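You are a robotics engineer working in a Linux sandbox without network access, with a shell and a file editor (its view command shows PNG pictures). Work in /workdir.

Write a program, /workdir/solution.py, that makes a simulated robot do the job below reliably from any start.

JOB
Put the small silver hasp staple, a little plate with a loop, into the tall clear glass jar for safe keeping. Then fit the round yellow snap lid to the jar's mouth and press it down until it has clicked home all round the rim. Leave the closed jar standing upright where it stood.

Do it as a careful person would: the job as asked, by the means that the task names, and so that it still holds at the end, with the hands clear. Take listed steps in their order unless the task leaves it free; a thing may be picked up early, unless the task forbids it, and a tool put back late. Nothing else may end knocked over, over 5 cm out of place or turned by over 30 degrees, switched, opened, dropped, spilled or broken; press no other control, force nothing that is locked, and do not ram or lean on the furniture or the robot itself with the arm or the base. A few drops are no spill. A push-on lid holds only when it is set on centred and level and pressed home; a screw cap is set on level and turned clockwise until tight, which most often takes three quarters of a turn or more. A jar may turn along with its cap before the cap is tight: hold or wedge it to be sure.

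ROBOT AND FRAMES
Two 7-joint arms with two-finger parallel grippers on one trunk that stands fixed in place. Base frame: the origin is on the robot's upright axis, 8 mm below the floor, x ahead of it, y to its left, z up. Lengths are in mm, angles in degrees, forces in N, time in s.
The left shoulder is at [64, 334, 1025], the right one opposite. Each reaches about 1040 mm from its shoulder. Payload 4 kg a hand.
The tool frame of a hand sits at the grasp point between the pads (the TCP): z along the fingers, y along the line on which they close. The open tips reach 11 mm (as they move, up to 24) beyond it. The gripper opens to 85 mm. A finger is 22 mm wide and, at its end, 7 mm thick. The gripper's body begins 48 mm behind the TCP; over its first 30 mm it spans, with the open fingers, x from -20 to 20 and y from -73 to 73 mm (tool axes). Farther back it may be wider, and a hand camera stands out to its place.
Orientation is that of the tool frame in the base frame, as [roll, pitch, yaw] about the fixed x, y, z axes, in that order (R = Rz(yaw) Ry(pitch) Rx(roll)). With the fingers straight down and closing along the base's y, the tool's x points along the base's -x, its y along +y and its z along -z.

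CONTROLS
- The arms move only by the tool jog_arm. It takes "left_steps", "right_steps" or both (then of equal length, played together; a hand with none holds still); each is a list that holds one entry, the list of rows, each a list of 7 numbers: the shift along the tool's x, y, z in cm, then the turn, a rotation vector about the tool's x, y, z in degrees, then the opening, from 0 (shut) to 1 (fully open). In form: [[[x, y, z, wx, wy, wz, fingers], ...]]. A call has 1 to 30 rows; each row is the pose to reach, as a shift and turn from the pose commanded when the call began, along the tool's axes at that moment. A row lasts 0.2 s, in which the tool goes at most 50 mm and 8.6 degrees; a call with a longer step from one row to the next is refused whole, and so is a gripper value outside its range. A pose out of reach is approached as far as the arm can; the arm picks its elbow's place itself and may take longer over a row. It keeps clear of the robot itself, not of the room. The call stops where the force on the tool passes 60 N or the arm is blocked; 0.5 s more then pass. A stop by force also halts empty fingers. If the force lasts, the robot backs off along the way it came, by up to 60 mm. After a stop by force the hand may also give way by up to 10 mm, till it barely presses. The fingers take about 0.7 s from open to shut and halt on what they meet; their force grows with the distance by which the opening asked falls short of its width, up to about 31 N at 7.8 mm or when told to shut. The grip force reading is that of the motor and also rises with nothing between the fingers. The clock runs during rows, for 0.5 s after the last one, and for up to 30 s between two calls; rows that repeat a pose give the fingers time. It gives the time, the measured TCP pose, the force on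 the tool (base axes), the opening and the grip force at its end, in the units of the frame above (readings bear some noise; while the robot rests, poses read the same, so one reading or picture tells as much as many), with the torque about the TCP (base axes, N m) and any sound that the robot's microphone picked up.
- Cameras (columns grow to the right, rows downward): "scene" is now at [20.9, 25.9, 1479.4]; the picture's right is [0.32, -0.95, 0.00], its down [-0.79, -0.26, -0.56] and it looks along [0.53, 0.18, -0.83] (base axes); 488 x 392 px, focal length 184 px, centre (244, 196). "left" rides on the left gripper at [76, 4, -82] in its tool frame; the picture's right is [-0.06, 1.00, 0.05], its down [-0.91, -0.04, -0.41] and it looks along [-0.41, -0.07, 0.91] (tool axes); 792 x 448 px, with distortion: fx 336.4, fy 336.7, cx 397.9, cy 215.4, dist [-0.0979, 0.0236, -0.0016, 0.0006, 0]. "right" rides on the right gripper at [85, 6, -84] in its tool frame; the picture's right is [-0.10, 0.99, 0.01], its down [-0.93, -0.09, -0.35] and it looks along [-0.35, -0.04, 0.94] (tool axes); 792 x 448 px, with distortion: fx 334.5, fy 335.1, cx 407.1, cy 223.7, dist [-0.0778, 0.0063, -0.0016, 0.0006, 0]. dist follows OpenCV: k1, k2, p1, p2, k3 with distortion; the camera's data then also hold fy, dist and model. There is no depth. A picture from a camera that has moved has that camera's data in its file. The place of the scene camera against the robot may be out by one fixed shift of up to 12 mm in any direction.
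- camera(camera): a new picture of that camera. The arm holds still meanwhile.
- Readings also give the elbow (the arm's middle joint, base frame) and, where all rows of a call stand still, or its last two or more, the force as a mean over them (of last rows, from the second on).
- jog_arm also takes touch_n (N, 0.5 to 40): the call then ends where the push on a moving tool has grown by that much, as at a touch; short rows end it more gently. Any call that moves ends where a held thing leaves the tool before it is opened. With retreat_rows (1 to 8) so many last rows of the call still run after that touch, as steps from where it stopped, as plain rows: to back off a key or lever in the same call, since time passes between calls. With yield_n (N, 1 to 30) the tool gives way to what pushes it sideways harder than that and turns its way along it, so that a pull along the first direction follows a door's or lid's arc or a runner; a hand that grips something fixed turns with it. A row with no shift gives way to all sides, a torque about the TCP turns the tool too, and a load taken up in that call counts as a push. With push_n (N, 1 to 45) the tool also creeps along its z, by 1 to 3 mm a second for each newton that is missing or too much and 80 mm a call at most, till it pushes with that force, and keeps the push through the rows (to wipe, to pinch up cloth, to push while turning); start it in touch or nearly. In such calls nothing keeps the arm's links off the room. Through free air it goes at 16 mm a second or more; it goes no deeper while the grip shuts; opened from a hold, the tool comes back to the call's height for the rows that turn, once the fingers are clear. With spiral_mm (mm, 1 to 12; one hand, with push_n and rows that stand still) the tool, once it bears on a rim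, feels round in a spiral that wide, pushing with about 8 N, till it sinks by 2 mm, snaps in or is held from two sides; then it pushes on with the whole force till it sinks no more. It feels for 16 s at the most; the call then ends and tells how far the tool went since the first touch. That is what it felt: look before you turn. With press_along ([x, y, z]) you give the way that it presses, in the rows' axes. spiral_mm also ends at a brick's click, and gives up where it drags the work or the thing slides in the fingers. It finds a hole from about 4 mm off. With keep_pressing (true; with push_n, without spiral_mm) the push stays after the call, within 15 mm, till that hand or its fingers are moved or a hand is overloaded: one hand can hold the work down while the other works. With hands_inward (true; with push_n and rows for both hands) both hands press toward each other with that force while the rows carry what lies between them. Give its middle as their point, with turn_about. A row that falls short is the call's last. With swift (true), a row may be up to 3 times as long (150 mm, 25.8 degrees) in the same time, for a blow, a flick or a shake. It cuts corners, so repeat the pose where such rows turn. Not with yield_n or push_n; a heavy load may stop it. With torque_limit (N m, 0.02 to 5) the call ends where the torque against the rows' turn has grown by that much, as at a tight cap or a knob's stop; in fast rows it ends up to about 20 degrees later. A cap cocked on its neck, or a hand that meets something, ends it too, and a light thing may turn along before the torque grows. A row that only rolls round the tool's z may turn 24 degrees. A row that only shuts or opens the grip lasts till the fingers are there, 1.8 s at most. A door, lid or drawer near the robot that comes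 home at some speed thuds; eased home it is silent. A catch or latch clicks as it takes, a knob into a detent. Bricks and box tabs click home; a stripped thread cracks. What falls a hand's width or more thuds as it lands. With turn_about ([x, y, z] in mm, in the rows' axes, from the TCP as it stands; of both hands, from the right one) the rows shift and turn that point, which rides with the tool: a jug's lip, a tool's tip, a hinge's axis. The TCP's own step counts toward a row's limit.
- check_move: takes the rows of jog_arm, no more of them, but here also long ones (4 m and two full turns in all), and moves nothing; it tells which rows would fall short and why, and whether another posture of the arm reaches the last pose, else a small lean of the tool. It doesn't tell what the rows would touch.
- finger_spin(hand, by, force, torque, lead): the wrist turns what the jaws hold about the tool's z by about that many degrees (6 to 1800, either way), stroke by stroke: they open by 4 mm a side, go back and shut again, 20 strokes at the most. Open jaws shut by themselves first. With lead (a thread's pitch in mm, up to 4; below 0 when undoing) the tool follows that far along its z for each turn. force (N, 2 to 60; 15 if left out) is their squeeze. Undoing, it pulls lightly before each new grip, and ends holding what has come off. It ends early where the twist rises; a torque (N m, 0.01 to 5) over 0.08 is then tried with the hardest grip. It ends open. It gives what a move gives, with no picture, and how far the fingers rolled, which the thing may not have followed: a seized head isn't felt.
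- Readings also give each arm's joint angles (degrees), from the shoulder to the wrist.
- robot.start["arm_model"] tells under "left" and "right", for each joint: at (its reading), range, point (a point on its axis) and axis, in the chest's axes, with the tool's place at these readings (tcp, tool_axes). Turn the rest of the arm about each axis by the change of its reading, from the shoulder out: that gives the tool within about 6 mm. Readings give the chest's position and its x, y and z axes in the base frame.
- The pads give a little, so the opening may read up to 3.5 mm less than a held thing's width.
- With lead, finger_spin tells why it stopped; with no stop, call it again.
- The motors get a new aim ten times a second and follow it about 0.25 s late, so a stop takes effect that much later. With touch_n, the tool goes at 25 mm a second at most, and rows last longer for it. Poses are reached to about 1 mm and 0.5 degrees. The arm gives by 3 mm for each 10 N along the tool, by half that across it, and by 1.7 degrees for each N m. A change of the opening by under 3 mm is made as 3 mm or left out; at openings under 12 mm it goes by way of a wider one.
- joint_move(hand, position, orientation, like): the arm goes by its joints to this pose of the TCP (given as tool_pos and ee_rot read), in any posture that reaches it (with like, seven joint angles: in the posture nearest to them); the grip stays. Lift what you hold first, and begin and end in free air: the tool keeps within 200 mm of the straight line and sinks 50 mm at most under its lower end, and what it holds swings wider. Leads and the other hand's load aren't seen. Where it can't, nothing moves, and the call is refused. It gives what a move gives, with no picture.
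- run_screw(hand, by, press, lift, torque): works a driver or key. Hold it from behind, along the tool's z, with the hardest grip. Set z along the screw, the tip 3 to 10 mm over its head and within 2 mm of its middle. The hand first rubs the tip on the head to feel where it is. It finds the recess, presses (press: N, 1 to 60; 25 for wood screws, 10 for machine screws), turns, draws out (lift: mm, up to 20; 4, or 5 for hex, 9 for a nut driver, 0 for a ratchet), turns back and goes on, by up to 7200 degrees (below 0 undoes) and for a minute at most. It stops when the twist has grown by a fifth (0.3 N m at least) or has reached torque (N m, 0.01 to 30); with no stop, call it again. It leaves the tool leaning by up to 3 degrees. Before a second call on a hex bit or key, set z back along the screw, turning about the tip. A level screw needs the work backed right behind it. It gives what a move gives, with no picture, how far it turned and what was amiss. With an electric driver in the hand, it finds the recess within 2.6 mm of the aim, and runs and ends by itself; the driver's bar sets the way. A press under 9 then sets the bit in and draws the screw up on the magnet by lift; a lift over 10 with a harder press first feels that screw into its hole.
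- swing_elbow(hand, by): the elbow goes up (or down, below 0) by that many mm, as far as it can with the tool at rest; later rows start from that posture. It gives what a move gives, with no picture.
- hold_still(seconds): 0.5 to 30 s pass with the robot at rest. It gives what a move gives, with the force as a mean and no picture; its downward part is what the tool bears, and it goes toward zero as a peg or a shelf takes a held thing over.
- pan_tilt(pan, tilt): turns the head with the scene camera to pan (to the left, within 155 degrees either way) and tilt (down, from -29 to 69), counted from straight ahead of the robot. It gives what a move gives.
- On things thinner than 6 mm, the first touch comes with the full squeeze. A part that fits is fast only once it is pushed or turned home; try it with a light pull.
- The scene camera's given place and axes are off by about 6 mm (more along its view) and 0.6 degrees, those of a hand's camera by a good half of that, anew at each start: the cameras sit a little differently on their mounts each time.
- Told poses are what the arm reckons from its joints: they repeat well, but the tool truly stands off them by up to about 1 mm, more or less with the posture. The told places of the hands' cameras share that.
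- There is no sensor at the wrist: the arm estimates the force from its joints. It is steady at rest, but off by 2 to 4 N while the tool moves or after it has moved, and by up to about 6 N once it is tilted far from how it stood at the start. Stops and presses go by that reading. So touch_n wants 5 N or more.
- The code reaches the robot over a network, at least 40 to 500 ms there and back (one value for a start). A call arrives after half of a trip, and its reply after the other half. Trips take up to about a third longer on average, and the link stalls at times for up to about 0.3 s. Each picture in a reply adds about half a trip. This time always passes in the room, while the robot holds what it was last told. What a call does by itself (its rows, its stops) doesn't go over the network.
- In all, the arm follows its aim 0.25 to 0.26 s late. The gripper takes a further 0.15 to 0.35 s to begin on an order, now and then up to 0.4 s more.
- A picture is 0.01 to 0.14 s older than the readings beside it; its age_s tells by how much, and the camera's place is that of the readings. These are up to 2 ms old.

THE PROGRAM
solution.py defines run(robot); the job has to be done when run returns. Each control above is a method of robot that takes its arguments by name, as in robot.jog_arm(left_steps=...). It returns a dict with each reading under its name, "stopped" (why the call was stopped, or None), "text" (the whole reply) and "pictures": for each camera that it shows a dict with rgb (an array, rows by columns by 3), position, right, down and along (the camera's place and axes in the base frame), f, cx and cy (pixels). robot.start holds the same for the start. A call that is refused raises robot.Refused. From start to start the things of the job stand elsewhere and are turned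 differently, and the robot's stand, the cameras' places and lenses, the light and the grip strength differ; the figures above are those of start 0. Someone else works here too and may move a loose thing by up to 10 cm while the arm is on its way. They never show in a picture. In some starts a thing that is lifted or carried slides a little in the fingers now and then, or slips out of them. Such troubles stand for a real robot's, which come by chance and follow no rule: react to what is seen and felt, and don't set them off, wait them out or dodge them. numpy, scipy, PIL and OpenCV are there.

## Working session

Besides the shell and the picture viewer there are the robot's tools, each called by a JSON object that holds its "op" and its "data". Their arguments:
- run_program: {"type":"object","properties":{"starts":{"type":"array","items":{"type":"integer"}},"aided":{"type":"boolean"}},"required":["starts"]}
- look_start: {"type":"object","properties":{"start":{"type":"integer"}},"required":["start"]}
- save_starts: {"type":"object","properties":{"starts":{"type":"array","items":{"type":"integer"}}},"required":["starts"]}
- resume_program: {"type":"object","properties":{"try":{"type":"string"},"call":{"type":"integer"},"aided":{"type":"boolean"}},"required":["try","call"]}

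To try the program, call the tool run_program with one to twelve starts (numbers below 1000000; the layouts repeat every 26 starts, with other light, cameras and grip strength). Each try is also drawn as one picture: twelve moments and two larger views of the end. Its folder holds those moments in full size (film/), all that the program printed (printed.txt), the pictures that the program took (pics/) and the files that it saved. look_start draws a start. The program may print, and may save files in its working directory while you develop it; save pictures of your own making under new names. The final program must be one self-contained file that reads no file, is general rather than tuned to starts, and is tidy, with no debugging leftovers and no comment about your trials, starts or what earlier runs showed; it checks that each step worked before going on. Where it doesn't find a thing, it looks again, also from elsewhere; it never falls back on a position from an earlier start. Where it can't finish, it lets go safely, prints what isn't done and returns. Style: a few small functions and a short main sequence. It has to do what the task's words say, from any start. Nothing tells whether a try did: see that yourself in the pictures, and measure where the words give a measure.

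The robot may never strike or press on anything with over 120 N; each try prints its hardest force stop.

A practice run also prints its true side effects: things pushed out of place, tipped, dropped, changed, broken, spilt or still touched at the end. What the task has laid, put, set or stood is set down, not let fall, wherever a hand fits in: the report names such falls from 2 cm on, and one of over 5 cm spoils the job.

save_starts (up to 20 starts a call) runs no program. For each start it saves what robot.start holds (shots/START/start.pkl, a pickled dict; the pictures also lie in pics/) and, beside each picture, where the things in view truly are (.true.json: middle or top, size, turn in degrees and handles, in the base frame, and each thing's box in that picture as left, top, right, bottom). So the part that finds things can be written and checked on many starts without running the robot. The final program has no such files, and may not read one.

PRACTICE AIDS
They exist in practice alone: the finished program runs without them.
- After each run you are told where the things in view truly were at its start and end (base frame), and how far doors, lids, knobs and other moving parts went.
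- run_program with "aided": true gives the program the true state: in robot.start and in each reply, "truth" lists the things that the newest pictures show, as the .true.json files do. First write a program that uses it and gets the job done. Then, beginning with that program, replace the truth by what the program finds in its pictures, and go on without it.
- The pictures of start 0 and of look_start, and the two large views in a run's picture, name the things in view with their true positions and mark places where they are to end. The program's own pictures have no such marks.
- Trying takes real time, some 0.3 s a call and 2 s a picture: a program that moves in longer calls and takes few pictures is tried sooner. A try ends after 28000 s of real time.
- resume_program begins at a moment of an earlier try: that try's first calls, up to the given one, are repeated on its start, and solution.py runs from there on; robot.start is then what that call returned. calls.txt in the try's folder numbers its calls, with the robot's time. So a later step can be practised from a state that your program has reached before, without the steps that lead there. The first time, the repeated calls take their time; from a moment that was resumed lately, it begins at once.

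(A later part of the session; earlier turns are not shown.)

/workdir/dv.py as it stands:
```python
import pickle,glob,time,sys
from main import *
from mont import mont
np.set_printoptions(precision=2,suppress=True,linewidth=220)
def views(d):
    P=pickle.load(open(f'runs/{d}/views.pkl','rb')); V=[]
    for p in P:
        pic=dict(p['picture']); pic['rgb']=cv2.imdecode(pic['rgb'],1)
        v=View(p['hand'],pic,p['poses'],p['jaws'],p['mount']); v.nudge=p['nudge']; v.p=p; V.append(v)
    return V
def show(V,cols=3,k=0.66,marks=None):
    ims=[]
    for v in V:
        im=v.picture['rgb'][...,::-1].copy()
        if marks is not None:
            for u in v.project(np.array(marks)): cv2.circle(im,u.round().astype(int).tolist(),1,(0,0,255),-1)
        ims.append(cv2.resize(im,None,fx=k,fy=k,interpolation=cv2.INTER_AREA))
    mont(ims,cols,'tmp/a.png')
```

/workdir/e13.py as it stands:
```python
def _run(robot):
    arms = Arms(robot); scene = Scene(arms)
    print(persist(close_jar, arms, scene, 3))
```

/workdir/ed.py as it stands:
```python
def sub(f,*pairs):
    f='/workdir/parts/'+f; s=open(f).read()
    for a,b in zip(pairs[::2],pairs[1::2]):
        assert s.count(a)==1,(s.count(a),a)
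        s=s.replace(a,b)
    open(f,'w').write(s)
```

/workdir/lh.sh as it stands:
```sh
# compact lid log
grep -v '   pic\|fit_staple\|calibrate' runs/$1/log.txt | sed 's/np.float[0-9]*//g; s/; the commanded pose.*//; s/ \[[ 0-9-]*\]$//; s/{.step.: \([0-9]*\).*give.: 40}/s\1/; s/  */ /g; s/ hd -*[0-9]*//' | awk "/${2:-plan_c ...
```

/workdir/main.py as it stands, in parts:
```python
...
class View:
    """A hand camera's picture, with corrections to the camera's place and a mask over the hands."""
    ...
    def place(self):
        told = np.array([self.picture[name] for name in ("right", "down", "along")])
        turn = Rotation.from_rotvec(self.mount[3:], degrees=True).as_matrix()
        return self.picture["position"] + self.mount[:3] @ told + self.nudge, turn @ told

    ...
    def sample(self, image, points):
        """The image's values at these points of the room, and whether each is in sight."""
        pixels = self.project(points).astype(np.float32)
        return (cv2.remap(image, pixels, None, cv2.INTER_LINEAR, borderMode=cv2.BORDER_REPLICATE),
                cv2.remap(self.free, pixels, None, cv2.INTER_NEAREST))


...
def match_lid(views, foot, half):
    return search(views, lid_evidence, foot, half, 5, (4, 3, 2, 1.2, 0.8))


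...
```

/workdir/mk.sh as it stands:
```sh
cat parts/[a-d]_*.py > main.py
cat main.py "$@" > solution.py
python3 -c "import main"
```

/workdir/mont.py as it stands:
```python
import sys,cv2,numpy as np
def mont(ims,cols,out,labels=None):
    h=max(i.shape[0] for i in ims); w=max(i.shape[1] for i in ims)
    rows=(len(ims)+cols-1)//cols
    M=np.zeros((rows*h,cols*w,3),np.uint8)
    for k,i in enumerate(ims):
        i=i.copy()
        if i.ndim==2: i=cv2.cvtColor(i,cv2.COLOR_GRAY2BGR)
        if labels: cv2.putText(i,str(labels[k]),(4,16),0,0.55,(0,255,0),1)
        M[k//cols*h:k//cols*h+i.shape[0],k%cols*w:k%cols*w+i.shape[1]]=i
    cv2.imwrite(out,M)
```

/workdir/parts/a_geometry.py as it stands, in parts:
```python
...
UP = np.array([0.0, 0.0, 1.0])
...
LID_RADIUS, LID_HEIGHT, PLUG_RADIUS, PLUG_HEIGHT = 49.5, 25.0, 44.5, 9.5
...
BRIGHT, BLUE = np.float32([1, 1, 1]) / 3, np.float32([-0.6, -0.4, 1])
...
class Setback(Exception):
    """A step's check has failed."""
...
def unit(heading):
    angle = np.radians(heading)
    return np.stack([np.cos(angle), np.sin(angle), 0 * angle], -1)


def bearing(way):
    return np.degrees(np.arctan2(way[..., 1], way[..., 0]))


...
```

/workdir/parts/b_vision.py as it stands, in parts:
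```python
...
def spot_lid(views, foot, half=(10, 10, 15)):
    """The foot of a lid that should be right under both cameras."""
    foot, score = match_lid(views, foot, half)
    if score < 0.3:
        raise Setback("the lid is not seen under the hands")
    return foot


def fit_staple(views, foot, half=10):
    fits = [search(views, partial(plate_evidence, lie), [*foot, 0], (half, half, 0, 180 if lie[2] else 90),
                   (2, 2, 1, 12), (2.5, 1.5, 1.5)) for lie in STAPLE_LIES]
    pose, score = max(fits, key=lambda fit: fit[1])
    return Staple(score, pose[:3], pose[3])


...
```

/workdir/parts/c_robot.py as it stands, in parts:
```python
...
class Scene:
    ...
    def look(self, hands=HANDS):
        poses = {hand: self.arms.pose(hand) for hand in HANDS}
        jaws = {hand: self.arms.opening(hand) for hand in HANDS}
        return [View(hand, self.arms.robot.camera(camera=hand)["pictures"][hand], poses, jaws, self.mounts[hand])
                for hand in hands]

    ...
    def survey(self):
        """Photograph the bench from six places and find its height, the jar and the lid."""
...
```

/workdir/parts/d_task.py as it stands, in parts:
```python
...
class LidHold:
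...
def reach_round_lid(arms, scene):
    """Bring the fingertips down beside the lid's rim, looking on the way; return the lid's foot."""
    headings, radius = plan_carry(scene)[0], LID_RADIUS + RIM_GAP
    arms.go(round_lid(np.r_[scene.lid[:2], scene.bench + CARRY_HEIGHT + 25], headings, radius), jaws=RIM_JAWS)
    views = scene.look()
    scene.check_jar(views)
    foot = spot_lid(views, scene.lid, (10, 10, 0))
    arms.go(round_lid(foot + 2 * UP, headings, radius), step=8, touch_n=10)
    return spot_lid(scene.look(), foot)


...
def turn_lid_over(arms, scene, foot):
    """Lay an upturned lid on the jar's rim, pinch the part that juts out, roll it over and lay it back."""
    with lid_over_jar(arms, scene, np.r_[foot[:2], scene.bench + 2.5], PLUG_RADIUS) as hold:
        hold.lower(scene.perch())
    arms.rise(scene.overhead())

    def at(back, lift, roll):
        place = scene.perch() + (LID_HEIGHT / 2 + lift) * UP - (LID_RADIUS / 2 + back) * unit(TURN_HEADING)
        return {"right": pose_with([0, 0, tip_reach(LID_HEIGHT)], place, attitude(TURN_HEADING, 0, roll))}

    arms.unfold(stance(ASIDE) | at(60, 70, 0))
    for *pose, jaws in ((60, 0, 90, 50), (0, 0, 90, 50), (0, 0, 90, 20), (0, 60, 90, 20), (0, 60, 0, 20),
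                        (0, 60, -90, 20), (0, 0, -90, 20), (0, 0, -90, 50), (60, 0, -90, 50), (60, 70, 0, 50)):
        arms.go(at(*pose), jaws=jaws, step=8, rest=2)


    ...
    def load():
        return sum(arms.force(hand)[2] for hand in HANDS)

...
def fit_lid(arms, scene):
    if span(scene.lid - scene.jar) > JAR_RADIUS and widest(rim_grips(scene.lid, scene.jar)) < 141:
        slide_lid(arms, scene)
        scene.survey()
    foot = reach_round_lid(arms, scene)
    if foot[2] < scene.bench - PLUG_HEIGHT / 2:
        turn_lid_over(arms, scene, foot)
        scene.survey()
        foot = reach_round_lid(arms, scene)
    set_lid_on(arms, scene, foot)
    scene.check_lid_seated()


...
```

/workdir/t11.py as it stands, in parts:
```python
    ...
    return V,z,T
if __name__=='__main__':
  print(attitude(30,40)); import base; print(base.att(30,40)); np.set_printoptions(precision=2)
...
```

```bash
cd /workdir && sh lh.sh 034_start5 plan_carry 70; ls runs/034_start5
```

```text
 plan_carry reach_round_lid/fit_lid/close_jar (array([-72, 75]), array([-81, 66]))
384.2 reach_round_lid/fit_lid {'jaws': 80} True  | err [ 0.7 0.1 -0.2] F [1.1, 2.3, -0.1] op 80.4 | err [0.1 0.3 1.2] F [0.6, 0.7, -3.1] op 80.4
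 check_jar [0.94 1. ]
 search lid_evidence match_lid/spot_lid/reach_round_lid [708.44 69.69 776.78] 0.73
394.6 reach_round_lid/fit_lid {'step': 8, 'touch_n': 10} True  | err [-0.1 0.3 0. ] F [0.3, 1.6, -0.1] op 80.4 | err [-0. 0.4 -0.1] F [0.0, 1.2, -0.9] op 80.4
 search lid_evidence match_lid/spot_lid/reach_round_lid [707.81 69.69 773.03] 0.68
 plan_carry lid_over_jar/set_lid_on (array([-72, 75]), array([-81, 66]))
397.6 take/lid_over_jar {'step': 4, 'rest': 2} True  | err [-0. 0.1 0.1] F [-1.3, 2.0, 1.1] op 80.4 | err [-0.1 -0.1 -0.3] F [0.4, 2.2, -2.4] op 80.4
399.5 move/take/lid_over_jar (80, 4) True  | err [0.8 2.6 0.7] F [1.4, 5.7, 0.9] op 80.8 | err [ 1.4 -3.1 0.3] F [-0.7, -4.5, -1.6] op 80.8 felt [707.71 69.23 777.5 ] squeeze 13.3 pressure 5.1 idle -0.1 trim -0.1
401.8 move/take/lid_over_jar (80, 4) True  | err [2. 6.7 0.6] F [0.0, 10.3, 3.3] op 81.2 | err [ 3.8 -7.4 0.3] F [0.2, -7.5, -2.5] op 81.6 felt [709.5 68.73 777.53] squeeze 16.3 pressure 9.0 idle -0.1 trim -0.2
403.3 move/take/lid_over_jar (76, 4) True  | err [3.6 9.9 1.2] F [0.1, 14.6, -0.1] op 79.6 | err [ 4.6 -10.4 0.2] F [-0.7, -9.9, -2.2] op 81.6 felt [711.03 68.32 777.55] squeeze 17.3 pressure 12.3 idle -0.1 trim -0.1
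405.7 move/take/lid_over_jar (76, 4) True  | err [ 3.6 11.5 -0.8] F [-0.1, 15.9, -1.1] op 79.6 | err [ 4.4 -11.2 -1. ] F [-0.8, -13.2, -2.3] op 81.6 felt [710.95 68.92 795.9 ] squeeze 17.3 pressure 14.6 idle -0.1 trim 0.1
409.4 move/carry/lid_over_jar (None, 15) True  | err [ 3.7 11.4 -0.8] F [2.1, 14.3, -0.5] op 79.6 | err [ 4.5 -11.1 -0.4] F [-1.5, -10.4, -1.4] op 81.6 felt [711.02 68.87 966.22] squeeze 18.3 pressure 12.4 idle -0.1 trim 0.4
411.9 move/carry/lid_over_jar (None, 15) True  | err [ 3.7 13.7 -0.8] F [4.4, 16.7, -0.6] op 79.2 | err [ 3.1 -10.9 -1.1] F [-3.4, -15.4, -2.6] op 81.6 felt [739.52 164.63 965.83] squeeze 16.9 pressure 16.3 idle -0.1 trim 0.2
414.6 move/carry/lid_over_jar (None, 15) True  | err [ 3.5 13.2 -0.2] F [6.6, 15.3, 0.9] op 78.8 | err [ 1.9 -8.7 -1. ] F [-8.1, -14.7, -1.0] op 81.6 felt [767.84 259.91 966.05] squeeze 15.8 pressure 15.9 idle -0.1 trim 0.0
416.6 move/lower/set_lid_on (None, 5) True  | err [ 3.5 12.2 -0.2] F [8.4, 13.7, 1.6] op 78.8 | err [ 1.8 -7.5 -1.1] F [-6.4, -12.4, -1.8] op 81.6 felt [767.83 260.17 946.45] squeeze 15.8 pressure 14.0 idle -0.1 trim -0.1
418.1 move/lower/set_lid_on (None, 5) True  | err [ 3.5 12.2 -0.4] F [5.4, 12.5, 0.3] op 78.8 | err [ 1.8 -7.6 -1.5] F [-5.9, -11.0, -1.3] op 81.6 felt [766.25 258.57 947.07] squeeze 16.7 pressure 12.5 idle -0.1 trim -0.2
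421.7 move/lower/set_lid_on (None, 2) True  | err [ 3.8 13.4 15.9] F [6.1, 16.3, 19.7] op 78.8 | err [ 2.1 -8.3 14.9] F [-9.8, -15.2, 11.5] op 81.6 felt [766.62 258.83 941.74] squeeze 15.1 pressure 16.7 idle -0.1 trim -0.1
 TRUTH glass storage jar [766.0, 258.0, 859.0] 0 -23.0
 TRUTH lid [767.0, 259.0, 953.0] 180 104.0
 search lid_evidence match_lid/spot_lid/set_lid_on [765.99 260.71 935.49] 0.56
425.1 move/lower/set_lid_on (None, 5) True  | err [ 3. 11.5 -0.1] F [7.5, 12.2, -0.3] op 78.8 | err [ 1.8 -7. -1.1] F [-5.3, -12.1, -1.4] op 81.2 felt [771.19 260.12 952.79] squeeze 15.1 pressure 13.0 idle -0.1 trim -0.2
426.6 move/lower/set_lid_on (None, 5) True  | err [ 3.5 11.6 0.2] F [6.0, 15.0, -0.8] op 78.8 | err [ 2. -7. -1.] F [-5.0, -10.2, 0.2] op 81.2 felt [770.03 258.83 953.74] squeeze 15.1 pressure 13.3 idle -0.1 trim -0.2
430.2 move/lower/set_lid_on (None, 2) True  | err [ 3.7 12.2 10.1] F [4.5, 14.1, 13.1] op 78.8 | err [ 1.8 -6.7 8.8] F [-5.3, -11.9, 8.0] op 81.2 felt [770.07 259.37 941.78] squeeze 15.1 pressure 13.6 idle -0.1 trim -0.3
 TRUTH glass storage jar [766.0, 258.0, 859.0] 0 -22.0
 TRUTH lid [771.0, 259.0, 953.0] 180 104.0
 search lid_evidence match_lid/spot_lid/set_lid_on [769.45 261.24 934.91] 0.56
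433.4 move/lower/set_lid_on (None, 5) True  | err [ 3.3 11.3 0.2] F [6.0, 12.6, -2.1] op 78.8 | err [ 1.9 -7.5 -1.4] F [-5.2, -9.3, -4.3] op 81.2 felt [769.62 262.8 953.44] squeeze 16.5 pressure 11.7 idle -0.1 trim -0.4
434.9 move/lower/set_lid_on (None, 5) True  | err [ 3.2 13.4 0.3] F [7.3, 14.5, 0.0] op 78.8 | err [ 1.4 -8.1 -1.5] F [-6.4, -12.7, -3.6] op 81.2 felt [767.69 262.58 954.13] squeeze 16.5 pressure 14.5 idle -0.1 trim -0.5
436.4 move/lower/set_lid_on (None, 5) True  | err [ 3.4 13.7 0.4] F [7.2, 15.0, -0.6] op 78.8 | err [ 1.9 -7.8 -1.6] F [-6.5, -12.8, -5.0] op 81.2 felt [768.33 262.01 954.18] squeeze 16.5 pressure 14.8 idle -0.1 trim -0.6
437.8 move/lower/set_lid_on (None, 5) True  | err [ 3.8 13.7 0.5] F [6.4, 14.7, -0.1] op 78.8 | err [ 2. -7.9 -1.6] F [-6.0, -12.5, -4.9] op 81.2 felt [768.26 261.85 954.18] squeeze 16.5 pressure 14.4 idle -0.1 trim -0.7
441.4 move/lower/set_lid_on (None, 2) True  | err [ 3.9 13.1 10. ] F [6.1, 16.1, 12.7] op 78.8 | err [ 2.1 -8.2 7.7] F [-7.8, -13.2, 5.1] op 81.2 felt [768.32 261.39 941.76] squeeze 15.6 pressure 15.5 idle -0.1 trim -0.8
 TRUTH lid [769.0, 261.0, 953.0] 180 104.0
 search lid_evidence match_lid/spot_lid/set_lid_on [767.7 263.89 934.88] 0.56
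444.6 move/lower/set_lid_on (None, 5) True  | err [ 3.5 12. -0.1] F [6.4, 13.7, -0.4] op 78.8 | err [ 2. -7.7 -2.8] F [-6.2, -11.0, -3.9] op 81.2 felt [766.27 263.08 952.58] squeeze 15.6 pressure 13.1 idle -0.1 trim -1.0
446.1 move/lower/set_lid_on (None, 5) True  | err [ 3.3 12.2 -0.1] F [5.7, 14.6, 0.6] op 78.8 | err [ 1.8 -7.3 -2.5] F [-6.4, -12.2, -3.2] op 81.2 felt [764.23 262.05 954.26] squeeze 15.6 pressure 14.2 idle -0.1 trim -1.0
449.7 move/lower/set_lid_on (None, 2) True  | err [ 3.2 12.2 9.8] F [5.8, 13.5, 11.9] op 78.8 | err [ 1.6 -7.4 6.5] F [-7.3, -13.2, 5.6] op 81.2 felt [764.08 262.06 941.88] squeeze 15.6 pressure 14.2 idle -0.1 trim -1.2
 TRUTH lid [765.0, 262.0, 953.0] 180 104.0
 search lid_evidence match_lid/spot_lid/set_lid_on [763.46 263.94 935.63] 0.56
453.1 move/lower/set_lid_on (None, 5) True  | err [ 3. 12.2 0.8] F [6.7, 13.8, 1.0] op 78.8 | err [ 1.4 -7.1 -2.7] F [-7.1, -14.2, -2.8] op 81.2 felt [763.88 260.48 952.43] squeeze 15.6 pressure 14.9 idle -0.1 trim -1.4
454.6 move/lower/set_lid_on (None, 5) True  | err [ 3.2 12.2 0.2] F [5.2, 13.8, 0.4] op 78.8 | err [ 1.6 -7.2 -3.2] F [-4.8, -11.9, -1.7] op 81.2 felt [762.99 258.73 952.98] squeeze 15.6 pressure 13.5 idle -0.1 trim -1.4
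458.2 move/lower/set_lid_on (None, 2) True  | err [ 3.2 12.4 11.2] F [6.4, 13.1, 14.2] op 78.4 | err [ 1.5 -7.5 7.7] F [-10.3, -15.0, 5.7] op 81.2 felt [762.99 258.52 942.05] squeeze 15.6 pressure 15.1 idle -0.1 trim -1.4
 TRUTH lid [764.0, 258.0, 953.0] 180 104.0
 search lid_evidence match_lid/spot_lid/set_lid_on [762.68 260.39 935.8 ] 0.56
461.4 move/lower/set_lid_on (None, 5) True  | err [ 2.7 12.2 0.4] F [8.0, 11.9, 0.7] op 78.4 | err [ 1.1 -7.3 -3. ] F [-6.3, -12.0, -4.0] op 81.2 felt [765.34 257.17 952.03] squeeze 15.6 pressure 12.9 idle -0.1 trim -1.4
462.9 move/lower/set_lid_on (None, 5) True  | err [ 3.4 12. 0.3] F [7.7, 14.4, 2.4] op 78.4 | err [ 1.5 -7.8 -2.8] F [-6.2, -11.3, -2.4] op 81.2 felt [765.08 255.35 953.58] squeeze 15.6 pressure 13.7 idle -0.1 trim -1.3
464.3 move/lower/set_lid_on (None, 5) True  | err [ 2.6 12.1 0.6] F [8.4, 12.7, 2.5] op 78.4 | err [ 1.1 -7.2 -2.4] F [-6.2, -13.1, -3.3] op 81.2 felt [763.8 256.08 953.93] squeeze 15.6 pressure 13.8 idle -0.1 trim -1.2
465.7 move/lower/set_lid_on (None, 5) True  | err [ 3.1 12.2 0.3] F [7.0, 14.0, 1.1] op 78.4 | err [ 1.4 -7.6 -2.5] F [-6.0, -12.7, -2.7] op 81.2 felt [764.97 255.61 953.28] squeeze 15.6 pressure 14.2 idle -0.1 trim -1.1
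467.2 move/lower/set_lid_on (None, 5) True  | err [ 3.2 12.3 0.1] F [7.6, 14.4, 2.6] op 78.4 | err [ 1.4 -7.4 -2.3] F [-5.9, -12.3, -1.5] op 81.2 felt [764.6 255.84 953.53] squeeze 15.6 pressure 14.2 idle -0.1 trim -0.9
470.8 move/lower/set_lid_on (None, 2) True  | err [ 3.3 11.7 10.4] F [5.1, 13.7, 14.3] op 78.4 | err [ 1.8 -8. 7.8] F [-6.5, -13.3, 7.3] op 81.2 felt [764.83 255.18 941.95] squeeze 15.6 pressure 14.2 idle -0.1 trim -0.9
 TRUTH lid [766.0, 255.0, 953.0] 180 104.0
 search lid_evidence match_lid/spot_lid/set_lid_on [764.21 257.37 935.7 ] 0.53
474.1 move/lower/set_lid_on (None, 5) True  | err [ 2.6 12.3 0.1] F [7.4, 13.1, 1.3] op 78.4 | err [ 1. -7.5 -2.2] F [-8.6, -11.6, -2.7] op 81.2 felt [768.77 257.19 952.26] squeeze 15.6 pressure 13.4 idle -0.1 trim -0.8
475.6 move/lower/set_lid_on (None, 5) True  | err [ 2.9 12.2 -0.1] F [6.2, 13.2, 0.4] op 78.4 | err [ 1.4 -7.4 -2.3] F [-4.6, -12.9, -2.8] op 80.8 felt [768.31 255.8 953.32] squeeze 15.6 pressure 13.7 idle -0.1 trim -0.8
479.2 move/lower/set_lid_on (None, 2) True  | err [ 3. 12. 10.5] F [7.8, 13.9, 13.8] op 78.4 | err [ 1.6 -7.6 8.2] F [-6.0, -13.9, 5.6] op 80.8 felt [768.51 255.54 942.05] squeeze 15.6 pressure 14.8 idle -0.1 trim -0.8
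 TRUTH lid [769.0, 255.0, 953.0] 180 104.0
 search lid_evidence match_lid/spot_lid/set_lid_on [767.88 257.41 935.17] 0.53
482.4 move/lower/set_lid_on (None, 5) True  | err [ 3.1 12.4 -0.6] F [7.0, 13.9, -1.3] op 78.4 | err [ 1.9 -7.3 -2.7] F [-5.3, -12.0, -5.0] op 80.8 felt [767.69 260.39 952.27] squeeze 15.6 pressure 13.7 idle -0.1 trim -0.8
483.8 move/lower/set_lid_on (None, 5) True  | err [ 2.8 12.1 -0.1] F [6.3, 13.7, -1.9] op 78.4 | err [ 1.5 -7.7 -2.4] F [-4.7, -12.3, -3.5] op 80.8 felt [765.94 258.42 954.52] squeeze 15.6 pressure 13.7 idle -0.1 trim -0.9
485.2 move/lower/set_lid_on (None, 5) True  | err [ 2.6 12.2 0. ] F [6.6, 13.9, -0.5] op 78.4 | err [ 1.3 -7.5 -2.4] F [-5.0, -12.4, -3.7] op 80.8 felt [766.04 258.92 954.27] squeeze 15.6 pressure 13.9 idle -0.1 trim -0.9
488.8 move/lower/set_lid_on (None, 2) True  | err [ 3.1 12.1 9.7] F [6.4, 14.3, 12.0] op 78.4 | err [ 1.5 -7.9 7.3] F [-8.4, -13.4, 4.9] op 80.8 felt [766.5 258.69 942.09] squeeze 15.6 pressure 14.8 idle -0.1 trim -0.9
 TRUTH lid [767.0, 258.0, 953.0] 180 104.0
 search lid_evidence match_lid/spot_lid/set_lid_on [765.88 260.56 935.21] 0.56
491.7 back_off/release {'jaws': 85, 'step': 7, 'rest': 2} True  | err [-0.8 0.3 -0.4] F [1.7, 0.6, -0.8] op 85.2 | err [ 0. -0.2 -0.4] F [-2.0, 2.0, -1.9] op 85.2
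493.3 back_off/release {'jaws': 85, 'step': 7, 'rest': 2} True  | err [-0.5 0.1 0. ] F [0.2, 0.6, 0.9] op 85.2 | err [-0.1 -0.3 0.1] F [-0.5, 1.9, -1.2] op 85.2
 TRUTH lid [766.0, 258.0, 953.0] 180 103.0
 search lid_evidence match_lid/spot_lid/check_lid_seated [764.69 260. 936.35] 0.54
495.8 back_off/rise {'step': 20} True  | err [-0.9 0.5 -0.9] F [-0.4, 2.5, 0.1] op 85.2 | err [-0.8 -0.4 -0.6] F [-1.0, 1.2, -0.3] op 85.2
 TRUTH hasp staple [774.0, 258.0, 793.0] 0 84.0
calls.txt
film
film.png
log.txt
pics
printed.txt
solution.py
views.pkl
```

```bash
cd /workdir && python3 -c "
from dv import *
V=views('034_start5')
print([(i,v.p['who']) for i,v in enumerate(V[:14])])
W=views('023_start40')
print([(i,v.p['who']) for i,v in enumerate(W) if 'lid' in v.p['who']])
L=[v for v in W if 'reach_round' in v.p['who']]
show(V[6:10]+L[-4:],cols=4,k=0.5)
"
```

```text
[(0, 'survey'), (1, 'survey'), (2, 'survey'), (3, 'survey'), (4, 'survey'), (5, 'survey'), (6, 'reach_round_lid/fit_lid/close_jar'), (7, 'reach_round_lid/fit_lid/close_jar'), (8, 'reach_round_lid/fit_lid/close_jar'), (9, 'reach_round_lid/fit_lid/close_jar'), (10, 'set_lid_on/fit_lid/close_jar'), (11, 'set_lid_on/fit_lid/close_jar'), (12, 'set_lid_on/fit_lid/close_jar'), (13, 'set_lid_on/fit_lid/close_jar')]
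[(28, 'reach_round_lid/fit_lid/close_jar'), (29, 'reach_round_lid/fit_lid/close_jar'), (30, 'reach_round_lid/fit_lid/close_jar'), (31, 'reach_round_lid/fit_lid/close_jar'), (32, 'set_lid_on/fit_lid/close_jar'), (33, 'set_lid_on/fit_lid/close_jar')]
```

View /workdir/tmp/a.png

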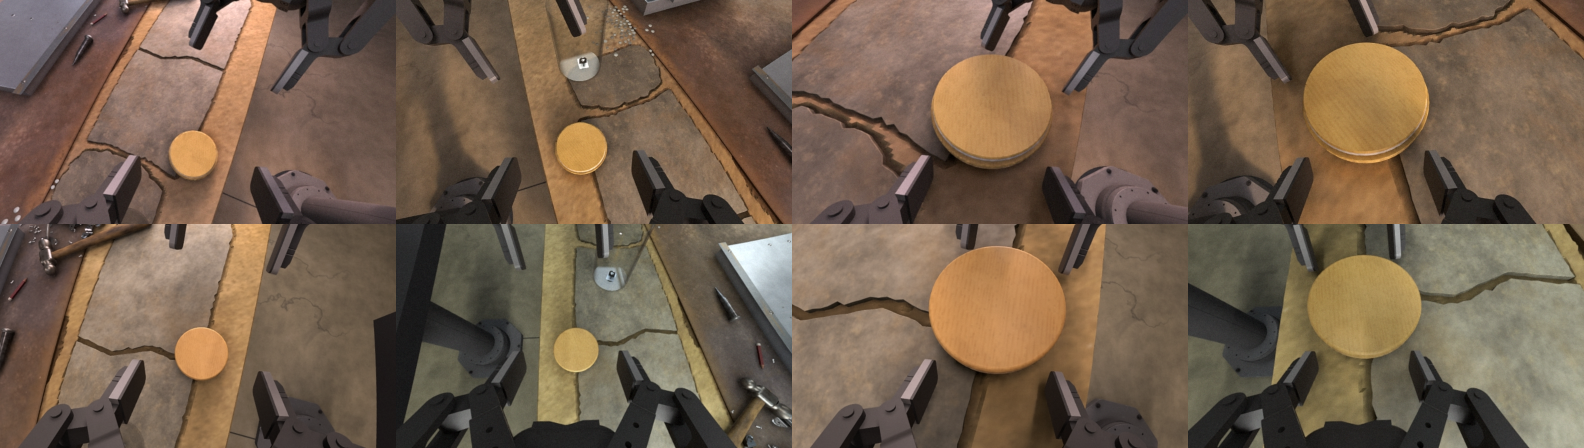

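```bash
cd /workdir && cat > t40.py <<'E'
from dv import *
import os
def prof(views,foot):
    # yellowness along the near side, as function of height on a cylinder of radius 47
    res=[]
    for v in views:
        b=bearing(v.place()[0]-foot)
        out=unit(b+np.arange(-40,41,5))
        zs=np.arange(4,34,1.0)
        pts=foot+47*out[None]+zs[:,None,None]*UP
        y=v.colour@(0.5*BRIGHT-BLUE)
        s,seen=v.sample(y,pts)
        res.append((s*seen).sum(1)/(seen.sum(1)+1e-6))
    return np.array(res)
for d in sorted(glob.glob('runs/0[123]*/views.pkl')):
    d=d.split('/')[1]
    if int(d[:3])<16: continue
    try: V=views(d)
    except Exception as e: print(d,'ERR',e); continue
    for i in range(len(V)-1):
        a,b=V[i],V[i+1]
        if a.p['hand']=='left' and b.p['hand']=='right' and 'lid' in a.p['who'] and 'survey' not in a.p['who'] and a.p['poses']['left'][0][2]<a.p['bench']+50 and a.p['poses']['right'][0][2]<a.p['bench']+50:
            mid=(a.p['poses']['left'][0]+a.p['poses']['right'][0])/2; mid[2]=a.p['bench']
            foot,sc=match_lid([a,b],mid,(30,30,15))
            t=b.p['truth'].get('lid')
            print(d,i,round(foot[2]-a.p['bench'],1),round(sc,2),t and t[1])
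E
timeout 570 python3 t40.py > tmp/t40.txt; awk '{printf "%s:%s %s %s %s | ", $1,$2,$3,$4,$5} NR%5==0{print ""}' tmp/t40.txt
```

```text
016_start1:21 0.6 0.79 0 | 016_start25:36 -1.2 0.76 0 | 016_start25:58 -5.3 0.73 180 | 016_start25:68 -5.0 0.76 180 | 016_start25:78 -5.3 0.76 180 | 
016_start25:88 -5.0 0.75 180 | 016_start7:27 0.3 0.82 0 | 017_start0:21 -1.2 0.83 0 | 017_start10:39 -0.6 0.83 0 | 017_start10:49 -0.3 0.83 0 | 
017_start10:59 0.0 0.82 0 | 017_start11:36 0.0 0.82 0 | 017_start12:27 0.0 0.8 0 | 017_start13:35 1.2 0.78 0 | 017_start2:21 0.3 0.82 0 | 
017_start3:30 0.3 0.81 0 | 017_start4:21 0.3 0.82 0 | 017_start5:21 -0.3 0.78 0 | 017_start5:41 -3.8 0.69 0 | 017_start5:51 -4.1 0.71 180 | 
017_start5:61 -4.1 0.74 180 | 017_start5:71 -3.1 0.7 180 | 017_start5:81 -3.4 0.75 180 | 017_start6:21 -0.9 0.82 0 | 017_start8:21 -0.6 0.81 0 | 
017_start9:21 0.3 0.84 0 | 022_start0:21 -0.9 0.83 0 | 022_start10:21 -0.3 0.83 0 | 022_start19:21 -0.6 0.79 0 | 022_start22:27 0.3 0.78 0 | 
022_start25:36 -0.6 0.78 0 | 022_start5:21 0.3 0.75 0 | 023_start37:27 0.0 0.83 None | 023_start40:30 -0.6 0.78 None | 023_start41:27 0.0 0.67 None | 
023_start42:39 0.0 0.83 None | 023_start43:21 0.6 0.82 None | 023_start44:21 -1.6 0.77 None | 023_start44:37 -0.6 0.8 None | 023_start46:21 0.3 0.84 None | 
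023_start47:21 0.3 0.77 None | 023_start49:21 0.0 0.79 None | 023_start50:38 -0.3 0.83 None | 034_start5:8 -3.1 0.7 None | 
```

```bash
cd /workdir && cat > t41.py <<'E'
from dv import *
import os
cases=[l.split() for l in open('tmp/t40.txt')]
out=[]
cache={}
for d,i,dz,sc,t in cases:
    if d not in cache: cache={d:views(d)}
    V=cache[d]; i=int(i); a,b=V[i],V[i+1]
    mid=(a.p['poses']['left'][0]+a.p['poses']['right'][0])/2; mid[2]=a.p['bench']
    foot,sc=match_lid([a,b],mid,(30,30,15))
    out.append((d,i,float(dz),foot,[a.p,b.p]))
pickle.dump(out,open('tmp/near.pkl','wb'))
E
python3 t41.py; cat > t42.py <<'E'
from dv import *
def mk(p):
    pic=dict(p['picture']); pic['rgb']=cv2.imdecode(pic['rgb'],1)
    v=View(p['hand'],pic,p['poses'],p['jaws'],p['mount']); v.nudge=p['nudge']; v.p=p; return v
C=[(d,i,dz,foot,[mk(p) for p in P]) for d,i,dz,foot,P in pickle.load(open('tmp/near.pkl','rb'))]
if __name__=='__main__':
  ims=[]
  for d,i,dz,foot,V in C:
    row=[]
    for v in V:
        b=bearing(v.place()[0]-foot)
        out=unit(b+np.arange(-50,51,1))
        zs=np.arange(45,0,-0.6)
        pts=foot+LID_RADIUS*out[None]+zs[:,None,None]*UP
        row.append(v.sample(v.picture['rgb'][...,::-1].copy(),pts)[0])
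    im=np.hstack(row); cv2.putText(im,f'{dz}',(2,12),0,0.4,(255,255,255)); ims.append(im)
  mont(ims,7,'tmp/a.png')
E
python3 t42.py
```

```text
(no output)
```

View /workdir/tmp/a.png

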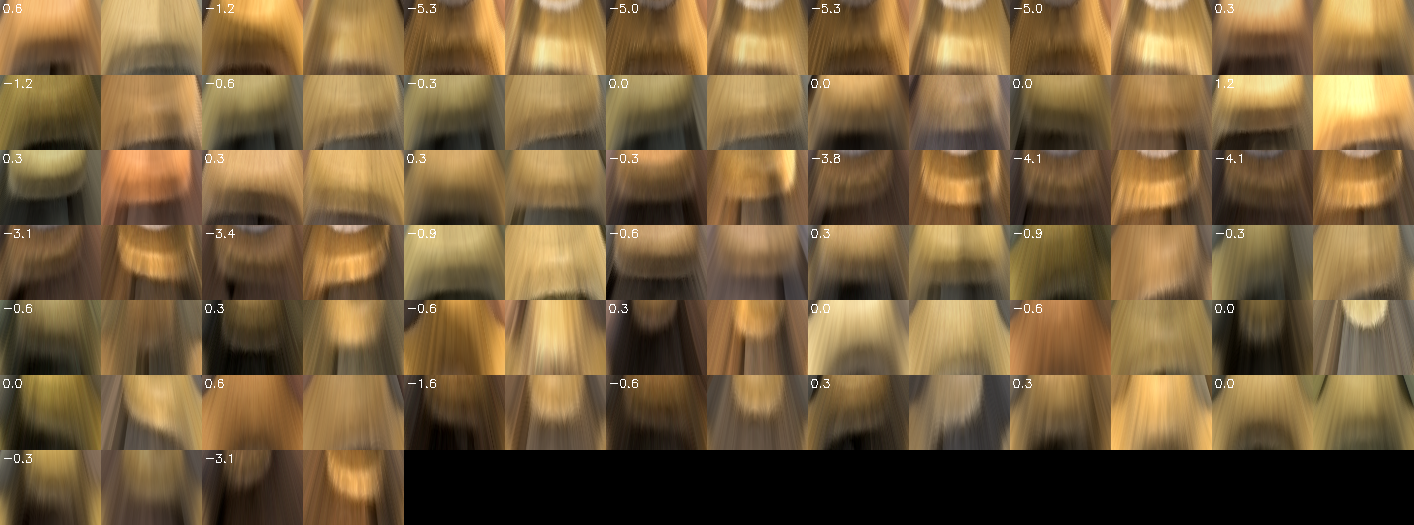

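```bash
cd /workdir && cat > t43.py <<'E'
from t42 import *
ims=[]
for d,i,dz,foot,V in C:
    row=[];f=[]
    for v in V:
        b=bearing(v.place()[0]-foot)
        out=unit(b+np.arange(-75,76,1.5))
        rs=np.arange(30,56,0.35)
        top=np.r_[foot[:2],v.p['bench']+25]
        pts=top+rs[:,None,None]*out[None]
        row.append(v.sample(v.picture['rgb'][...,::-1].copy(),pts)[0])
        y=v.sample(v.colour@-BLUE,top+np.arange(36,48,0.5)[:,None,None]*unit(b+np.arange(-40,41,4))[None])[0].mean(1)
        f.append(round(1-y.min()/y[:6].mean(),2))
    im=np.hstack(row); cv2.putText(im,f'{dz} {f[0]:.2f} {f[1]:.2f}',(2,12),0,0.4,(255,255,255)); ims.append(im)
mont(ims,7,'tmp/a.png')
E
python3 t43.py
```

```text
(no output)
```

View /workdir/tmp/a.png

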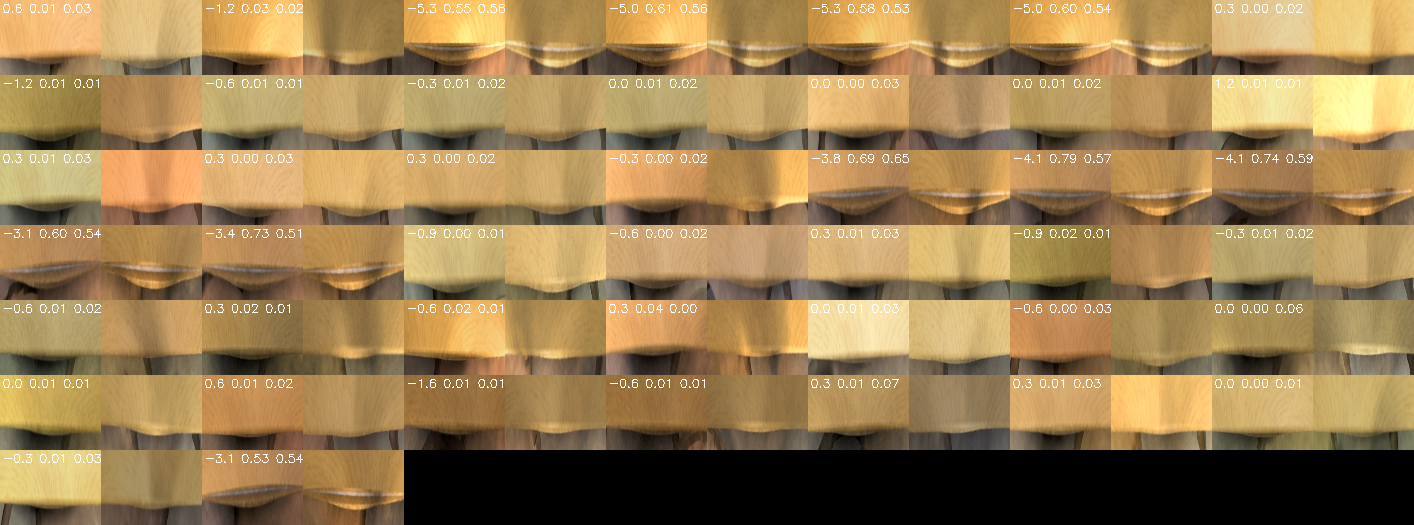

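```bash
cd /workdir && cat ed.py && python3 - <<'E'
from ed import sub
sub('b_vision.py','''def fit_staple(views''','''def seal_shows(view, foot):
    """Whether a close view shows the grey seal within the lid's outline: then it lies upside down."""
    arc = unit(bearing(view.place()[0] - foot) + np.arange(-40, 41, 4))
    points = foot + LID_HEIGHT * UP + np.arange(36, LID_RADIUS - 2, 0.5)[:, None, None] * arc
    yellow = view.sample(view.colour @ -BLUE, points)[0].mean(1)
    return yellow.min() < 0.72 * yellow[:6].mean()


def fit_staple(views''')
sub('d_task.py','''looking on the way; return the lid's foot."""''','''looking on the way; return its foot and if it is upturned."""''',
'''    return spot_lid(scene.look(), foot)
''','''    views = scene.look()
    foot = spot_lid(views, foot)
    return foot, all(seal_shows(view, foot) for view in views)
''',
'''np.r_[foot[:2], scene.bench + 2.5], PLUG_RADIUS''','''foot + 6.5 * UP, PLUG_RADIUS''',
'''    foot = reach_round_lid(arms, scene)
    if foot[2] < scene.bench - PLUG_HEIGHT / 2:
        turn_lid_over(arms, scene, foot)
        scene.survey()
        foot = reach_round_lid(arms, scene)
''','''    foot, upturned = reach_round_lid(arms, scene)
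    if upturned:
        turn_lid_over(arms, scene, foot)
        raise Setback("the lid lay upside down and had to be turned over")
''')
E
sh mk.sh parts/z_dev.py e13.py; python3 -c "
from t42 import *
print([(dz,[int(seal_shows(v,foot)) for v in V]) for d,i,dz,foot,V in C])"
```

```text
def sub(f,*pairs):
    f='/workdir/parts/'+f; s=open(f).read()
    for a,b in zip(pairs[::2],pairs[1::2]):
        assert s.count(a)==1,(s.count(a),a)
        s=s.replace(a,b)
    open(f,'w').write(s)
[(0.6, [0, 0]), (-1.2, [0, 0]), (-5.3, [1, 1]), (-5.0, [1, 1]), (-5.3, [1, 1]), (-5.0, [1, 1]), (0.3, [0, 0]), (-1.2, [0, 0]), (-0.6, [0, 0]), (-0.3, [0, 0]), (0.0, [0, 0]), (0.0, [0, 0]), (0.0, [0, 0]), (1.2, [0, 0]), (0.3, [0, 0]), (0.3, [0, 0]), (0.3, [0, 0]), (-0.3, [0, 0]), (-3.8, [1, 1]), (-4.1, [1, 1]), (-4.1, [1, 1]), (-3.1, [1, 1]), (-3.4, [1, 1]), (-0.9, [0, 0]), (-0.6, [0, 0]), (0.3, [0, 0]), (-0.9, [0, 0]), (-0.3, [0, 0]), (-0.6, [0, 0]), (0.3, [0, 0]), (-0.6, [0, 0]), (0.3, [0, 0]), (0.0, [0, 0]), (-0.6, [0, 0]), (0.0, [0, 0]), (0.0, [0, 0]), (0.6, [0, 0]), (-1.6, [0, 0]), (-0.6, [0, 0]), (0.3, [0, 0]), (0.3, [0, 0]), (0.0, [0, 0]), (-0.3, [0, 0]), (-3.1, [1, 1])]
```

{"op": "resume_program", "data": {"try": "017_start5", "call": 117, "aided": true}}

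```text
start 5: the program ran to its end; ended at 640 s after 125 calls; force stops 0; side effects: none; picture: runs/035_start5/film.png
truly, at the start (base frame, mm): hasp staple middle [683.0, 384.0, 788.0], turned 149.0 degrees; glass storage jar middle [765.0, 258.0, 859.0], turned -23.0 degrees
truly, at the end (base frame, mm): glass storage jar middle [766.0, 258.0, 859.0], turned -23.0 degrees; lid middle [766.0, 258.0, 944.0], turned 14.0 degrees; old punched disc middle [820.0, 315.0, 777.0], turned -112.0 degrees; old punched disc middle [828.0, 307.0, 777.0], turned -82.0 degrees; old punched disc middle [848.0, 289.0, 777.0], turned -27.0 degrees; punched disc middle [851.0, 310.0, 777.0], turned 170.0 degrees; old punched disc middle [839.0, 346.0, 777.0], turned -50.0 degrees; punched disc middle [861.0, 261.0, 777.0], turned -79.0 degrees; old punched disc middle [866.0, 278.0, 777.0], turned -24.0 degrees; punched disc middle [853.0, 347.0, 777.0], turned -50.0 degrees; old punched disc middle [873.0, 318.0, 777.0], turned -4.0 degrees; punched disc middle [887.0, 296.0, 777.0], turned -62.0 degrees; punched disc middle [883.0, 325.0, 777.0], turned -52.0 degrees; old punched disc middle [897.0, 310.0, 777.0], turned -3.0 degrees; punched disc middle [835.0, 407.0, 777.0], turned -16.0 degrees; punched disc middle [901.0, 294.0, 777.0], turned -57.0 degrees
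truly, parts that move: left drawer slides from 0 (shut) to 330 (open) mm: 0 at the start, 0 to 0 on the way, 0 at the end; hinge leaf turns from 0 (shut) to -180 (open) degrees: 0 at the start, 0 to 0 on the way, 0 at the end; hinge leaf turns from 0 (shut) to -180 (open) degrees: 0 at the start, 0 to 0 on the way, 0 at the end; hinge leaf turns from 0 (shut) to -180 (open) degrees: -14.5 at the start, -14.5 to -14.5 on the way, -14.5 at the end; hinge leaf turns from 0 (shut) to -180 (open) degrees: -86.8 at the start, -86.8 to -86.8 on the way, -86.8 at the end; hinge leaf turns from 0 (shut) to -180 (open) degrees: 0 at the start, 0 to 0 on the way, 0 at the end; hinge leaf turns from 0 (shut) to -180 (open) degrees: -58.9 at the start, -58.9 to -58.9 on the way, -58.9 at the end; hinge leaf turns from 0 (shut) to -180 (open) degrees: 0 at the start, 0 to 0 on the way, 0 at the end
solution.py:817: UserWarning: Gimbal lock detected. Setting third angle to zero since it is not possible to uniquely determine all angles.
  turn_lid_over(arms, scene, foot)
close_jar: the lid lay upside down and had to be turned over
close_jar: the jar seems to have moved
True
```

```bash
cd /workdir && sh lh.sh 035_start5 'lower.turn_lid' 42; grep -n 'check_jar\|jar_evidence' runs/035_start5/log.txt
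```

```text
417.6 move/lower/turn_lid_over (None, 5) True  | err [ 4.5 14.5 -0.4] F [7.7, 16.5, 0.5] op 81.2 | err [ 1.7 -9.5 -3.2] F [-4.2, -13.8, -2.9] op 81.6 felt [753.38 232.8 961.24] squeeze 13.7 pressure 12.1 idle 3.7 trim -1.1
419.2 move/lower/turn_lid_over (None, 5) True  | err [ 5.3 15.7 -0.7] F [8.7, 17.7, 3.3] op 80.8 | err [ 1.7 -10.5 -4.1] F [-6.8, -15.2, -3.4] op 81.6 felt [749.82 230.26 962.17] squeeze 13.7 pressure 13.6 idle 3.7 trim -1.5
422.9 move/lower/turn_lid_over (None, 2) True  | err [ 5.4 15.9 3.6] F [7.8, 18.3, 4.9] op 80.8 | err [ 2.1 -10.7 0.4] F [-8.6, -15.9, 1.9] op 81.6 felt [750.11 230.17 944.59] squeeze 13.7 pressure 14.3 idle 3.7 trim -1.5
424.7 back_off/release {'jaws': 85, 'step': 7, 'rest': 2} True  | err [0.1 0.3 0.1] F [0.4, 2.0, 2.7] op 85.2 | err [-0.3 -0.1 0.1] F [-0.5, 2.0, -1.9] op 85.2
426.4 back_off/release {'jaws': 85, 'step': 7, 'rest': 2} True  | err [ 0.2 -0.3 -0.2] F [1.8, 1.0, 0.5] op 85.2 | err [ 0.4 0.2 -0.3] F [-2.0, 1.4, -2.1] op 85.2
427.9 back_off/rise {'step': 20} True  | err [-0.2 -0.2 -0.1] F [0.9, 1.8, 2.1] op 85.2 | err [-0.5 0.6 -0.3] F [-1.3, 0.7, -0.6] op 85.2
440.3 turn_lid_over/fit_lid {'jaws': 50, 'step': 8, 'rest': 2} True  | err [ 0.6 -0.8 0.2] F [-1.5, 0.4, -2.4] op 50.4
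443.2 turn_lid_over/fit_lid {'jaws': 50, 'step': 8, 'rest': 2} True  | err [-0.1 0.1 -0.1] F [-1.9, -0.3, -4.2] op 50.4
445.6 turn_lid_over/fit_lid {'jaws': 20, 'step': 8, 'rest': 2} True  | err [-0.2 -0.1 2.2] F [-3.0, -0.3, 1.4] op 25.2
448.4 turn_lid_over/fit_lid {'jaws': 20, 'step': 8, 'rest': 2} True  | err [-0.3 -0.2 -0.1] F [0.2, -0.1, -4.6] op 25.2
452.1 turn_lid_over/fit_lid {'jaws': 20, 'step': 8, 'rest': 2} True  | err [-0.1 0.2 0.5] F [-3.0, 0.3, -2.4] op 25.2
455.7 turn_lid_over/fit_lid {'jaws': 20, 'step': 8, 'rest': 2} True  | err [-0. 0.3 0.1] F [-1.2, 0.4, -4.6] op 25.2
458.6 turn_lid_over/fit_lid {'jaws': 20, 'step': 8, 'rest': 2} True  | err [-0.2 -0.1 1.7] F [1.3, -0.4, -0.6] op 25.2
460.4 turn_lid_over/fit_lid {'jaws': 50, 'step': 8, 'rest': 2} True  | err [-0.1 0.1 -0.3] F [0.0, 0.3, -2.9] op 50.4
463.2 turn_lid_over/fit_lid {'jaws': 50, 'step': 8, 'rest': 2} True  | err [-0.3 -0.2 0.2] F [-1.6, 0.7, -1.8] op 50.4
466.9 turn_lid_over/fit_lid {'jaws': 50, 'step': 8, 'rest': 2} True  | err [-0.2 0.2 0.6] F [-0.5, -0.1, -2.3] op 50.4
467.9 back_off/rise {'step': 20} True  | err [0.1 0.4 0.3] F [0.8, 1.6, 0.0] op 85.2 | err [-0.2 0.2 0.5] F [-0.5, -0.1, -2.3] op 50.4
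469.9 rise {'jaws': 85} True  | err [-0.2 0.2 0.5] F [-0.5, 0.0, -2.3] op 85.2
 TRUTH hasp staple [774.0, 257.0, 793.0] 0 84.0
 TRUTH glass storage jar [766.0, 258.0, 859.0] 0 -23.0
 TRUTH lid [750.0, 231.0, 953.0] 0 17.0
 search jar_evidence survey [765.94 258.12 776.56] 0.67
 search lid_evidence match_lid/survey [ 668.75 -184.38 776.56] 0.19
 search lid_evidence match_lid/survey [750. 230.62 941.43] 0.68
 plan_carry reach_round_lid/fit_lid/close_jar (array([-81, 66]), array([-81, 66]))
522.8 reach_round_lid/fit_lid {'jaws': 80} True  | err [ 0.5 0.2 -0.3] F [2.2, 2.0, 1.8] op 80.4 | err [ 0.9 -0.3 0.4] F [-2.0, 1.0, -2.0] op 80.4
 check_jar [-0.02 1. ]
524.8 back_off/rise {'step': 20} True  | err [-0.1 0.3 -0.4] F [-0.7, 1.5, 0.8] op 80.4 | err [-0.1 0.1 -0.2] F [-0.6, -0.2, -2.3] op 80.4
526.2 rise {'jaws': 85} True  | err [-0.2 0.2 -0.3] F [-0.8, 1.6, 0.8] op 85.2 | err [ 0. 0.1 -0.4] F [-0.6, -0.2, -2.1] op 85.2
 search jar_evidence survey [765.94 258.75 776.87] 0.66
 search lid_evidence match_lid/survey [672.81 216.88 776.87] 0.19
 search lid_evidence match_lid/survey [750. 231.25 941.74] 0.69
 plan_carry reach_round_lid/fit_lid/close_jar (array([-81, 66]), array([-81, 66]))
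582.0 reach_round_lid/fit_lid {'jaws': 80} True  | err [0.2 1. 1. ] F [0.0, 1.3, 1.3] op 80.4 | err [ 0.8 -0.6 0.4] F [0.3, 2.0, -0.2] op 80.4
 check_jar [0. 1.]
 search lid_evidence match_lid/spot_lid/reach_round_lid [749.69 232.19 941.74] 0.78
585.7 reach_round_lid/fit_lid {'step': 8, 'touch_n': 10} True  | err [ 0.3 0.6 -0.3] F [1.0, -0.4, -0.7] op 80.4 | err [-0.2 -0. 0. ] F [-0.8, 0.7, -1.3] op 80.4
 search lid_evidence match_lid/spot_lid/reach_round_lid [749.69 232.19 941.12] 0.73
 plan_carry lid_over_jar/set_lid_on (array([-81, 66]), array([-81, 66]))
588.9 take/lid_over_jar {'step': 4, 'rest': 2} True  | err [-0.4 0.5 0.2] F [-0.4, 2.2, 0.9] op 80.4 | err [ 0.1 -0.3 -0.5] F [-1.2, 0.5, -1.6] op 80.4
590.7 move/take/lid_over_jar (80, 4) True  | err [ 1.5 5.6 -0.1] F [3.0, 7.1, -0.5] op 81.2 | err [ 0.8 -3.7 0.6] F [-3.2, -4.5, 2.0] op 81.6 felt [750.33 233.07 941.67] squeeze 13.2 pressure 5.3 idle 0.9 trim 0.3
18:   search jar_evidence survey [765.94 258.75 776.82] 0.76
27:   check_jar [0.93 1.  ]
136:   search jar_evidence survey [765.94 258.12 776.56] 0.67
145:   check_jar [-0.02  1.  ]
169:   search jar_evidence survey [765.94 258.75 776.87] 0.66
178:   check_jar [0. 1.]
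```

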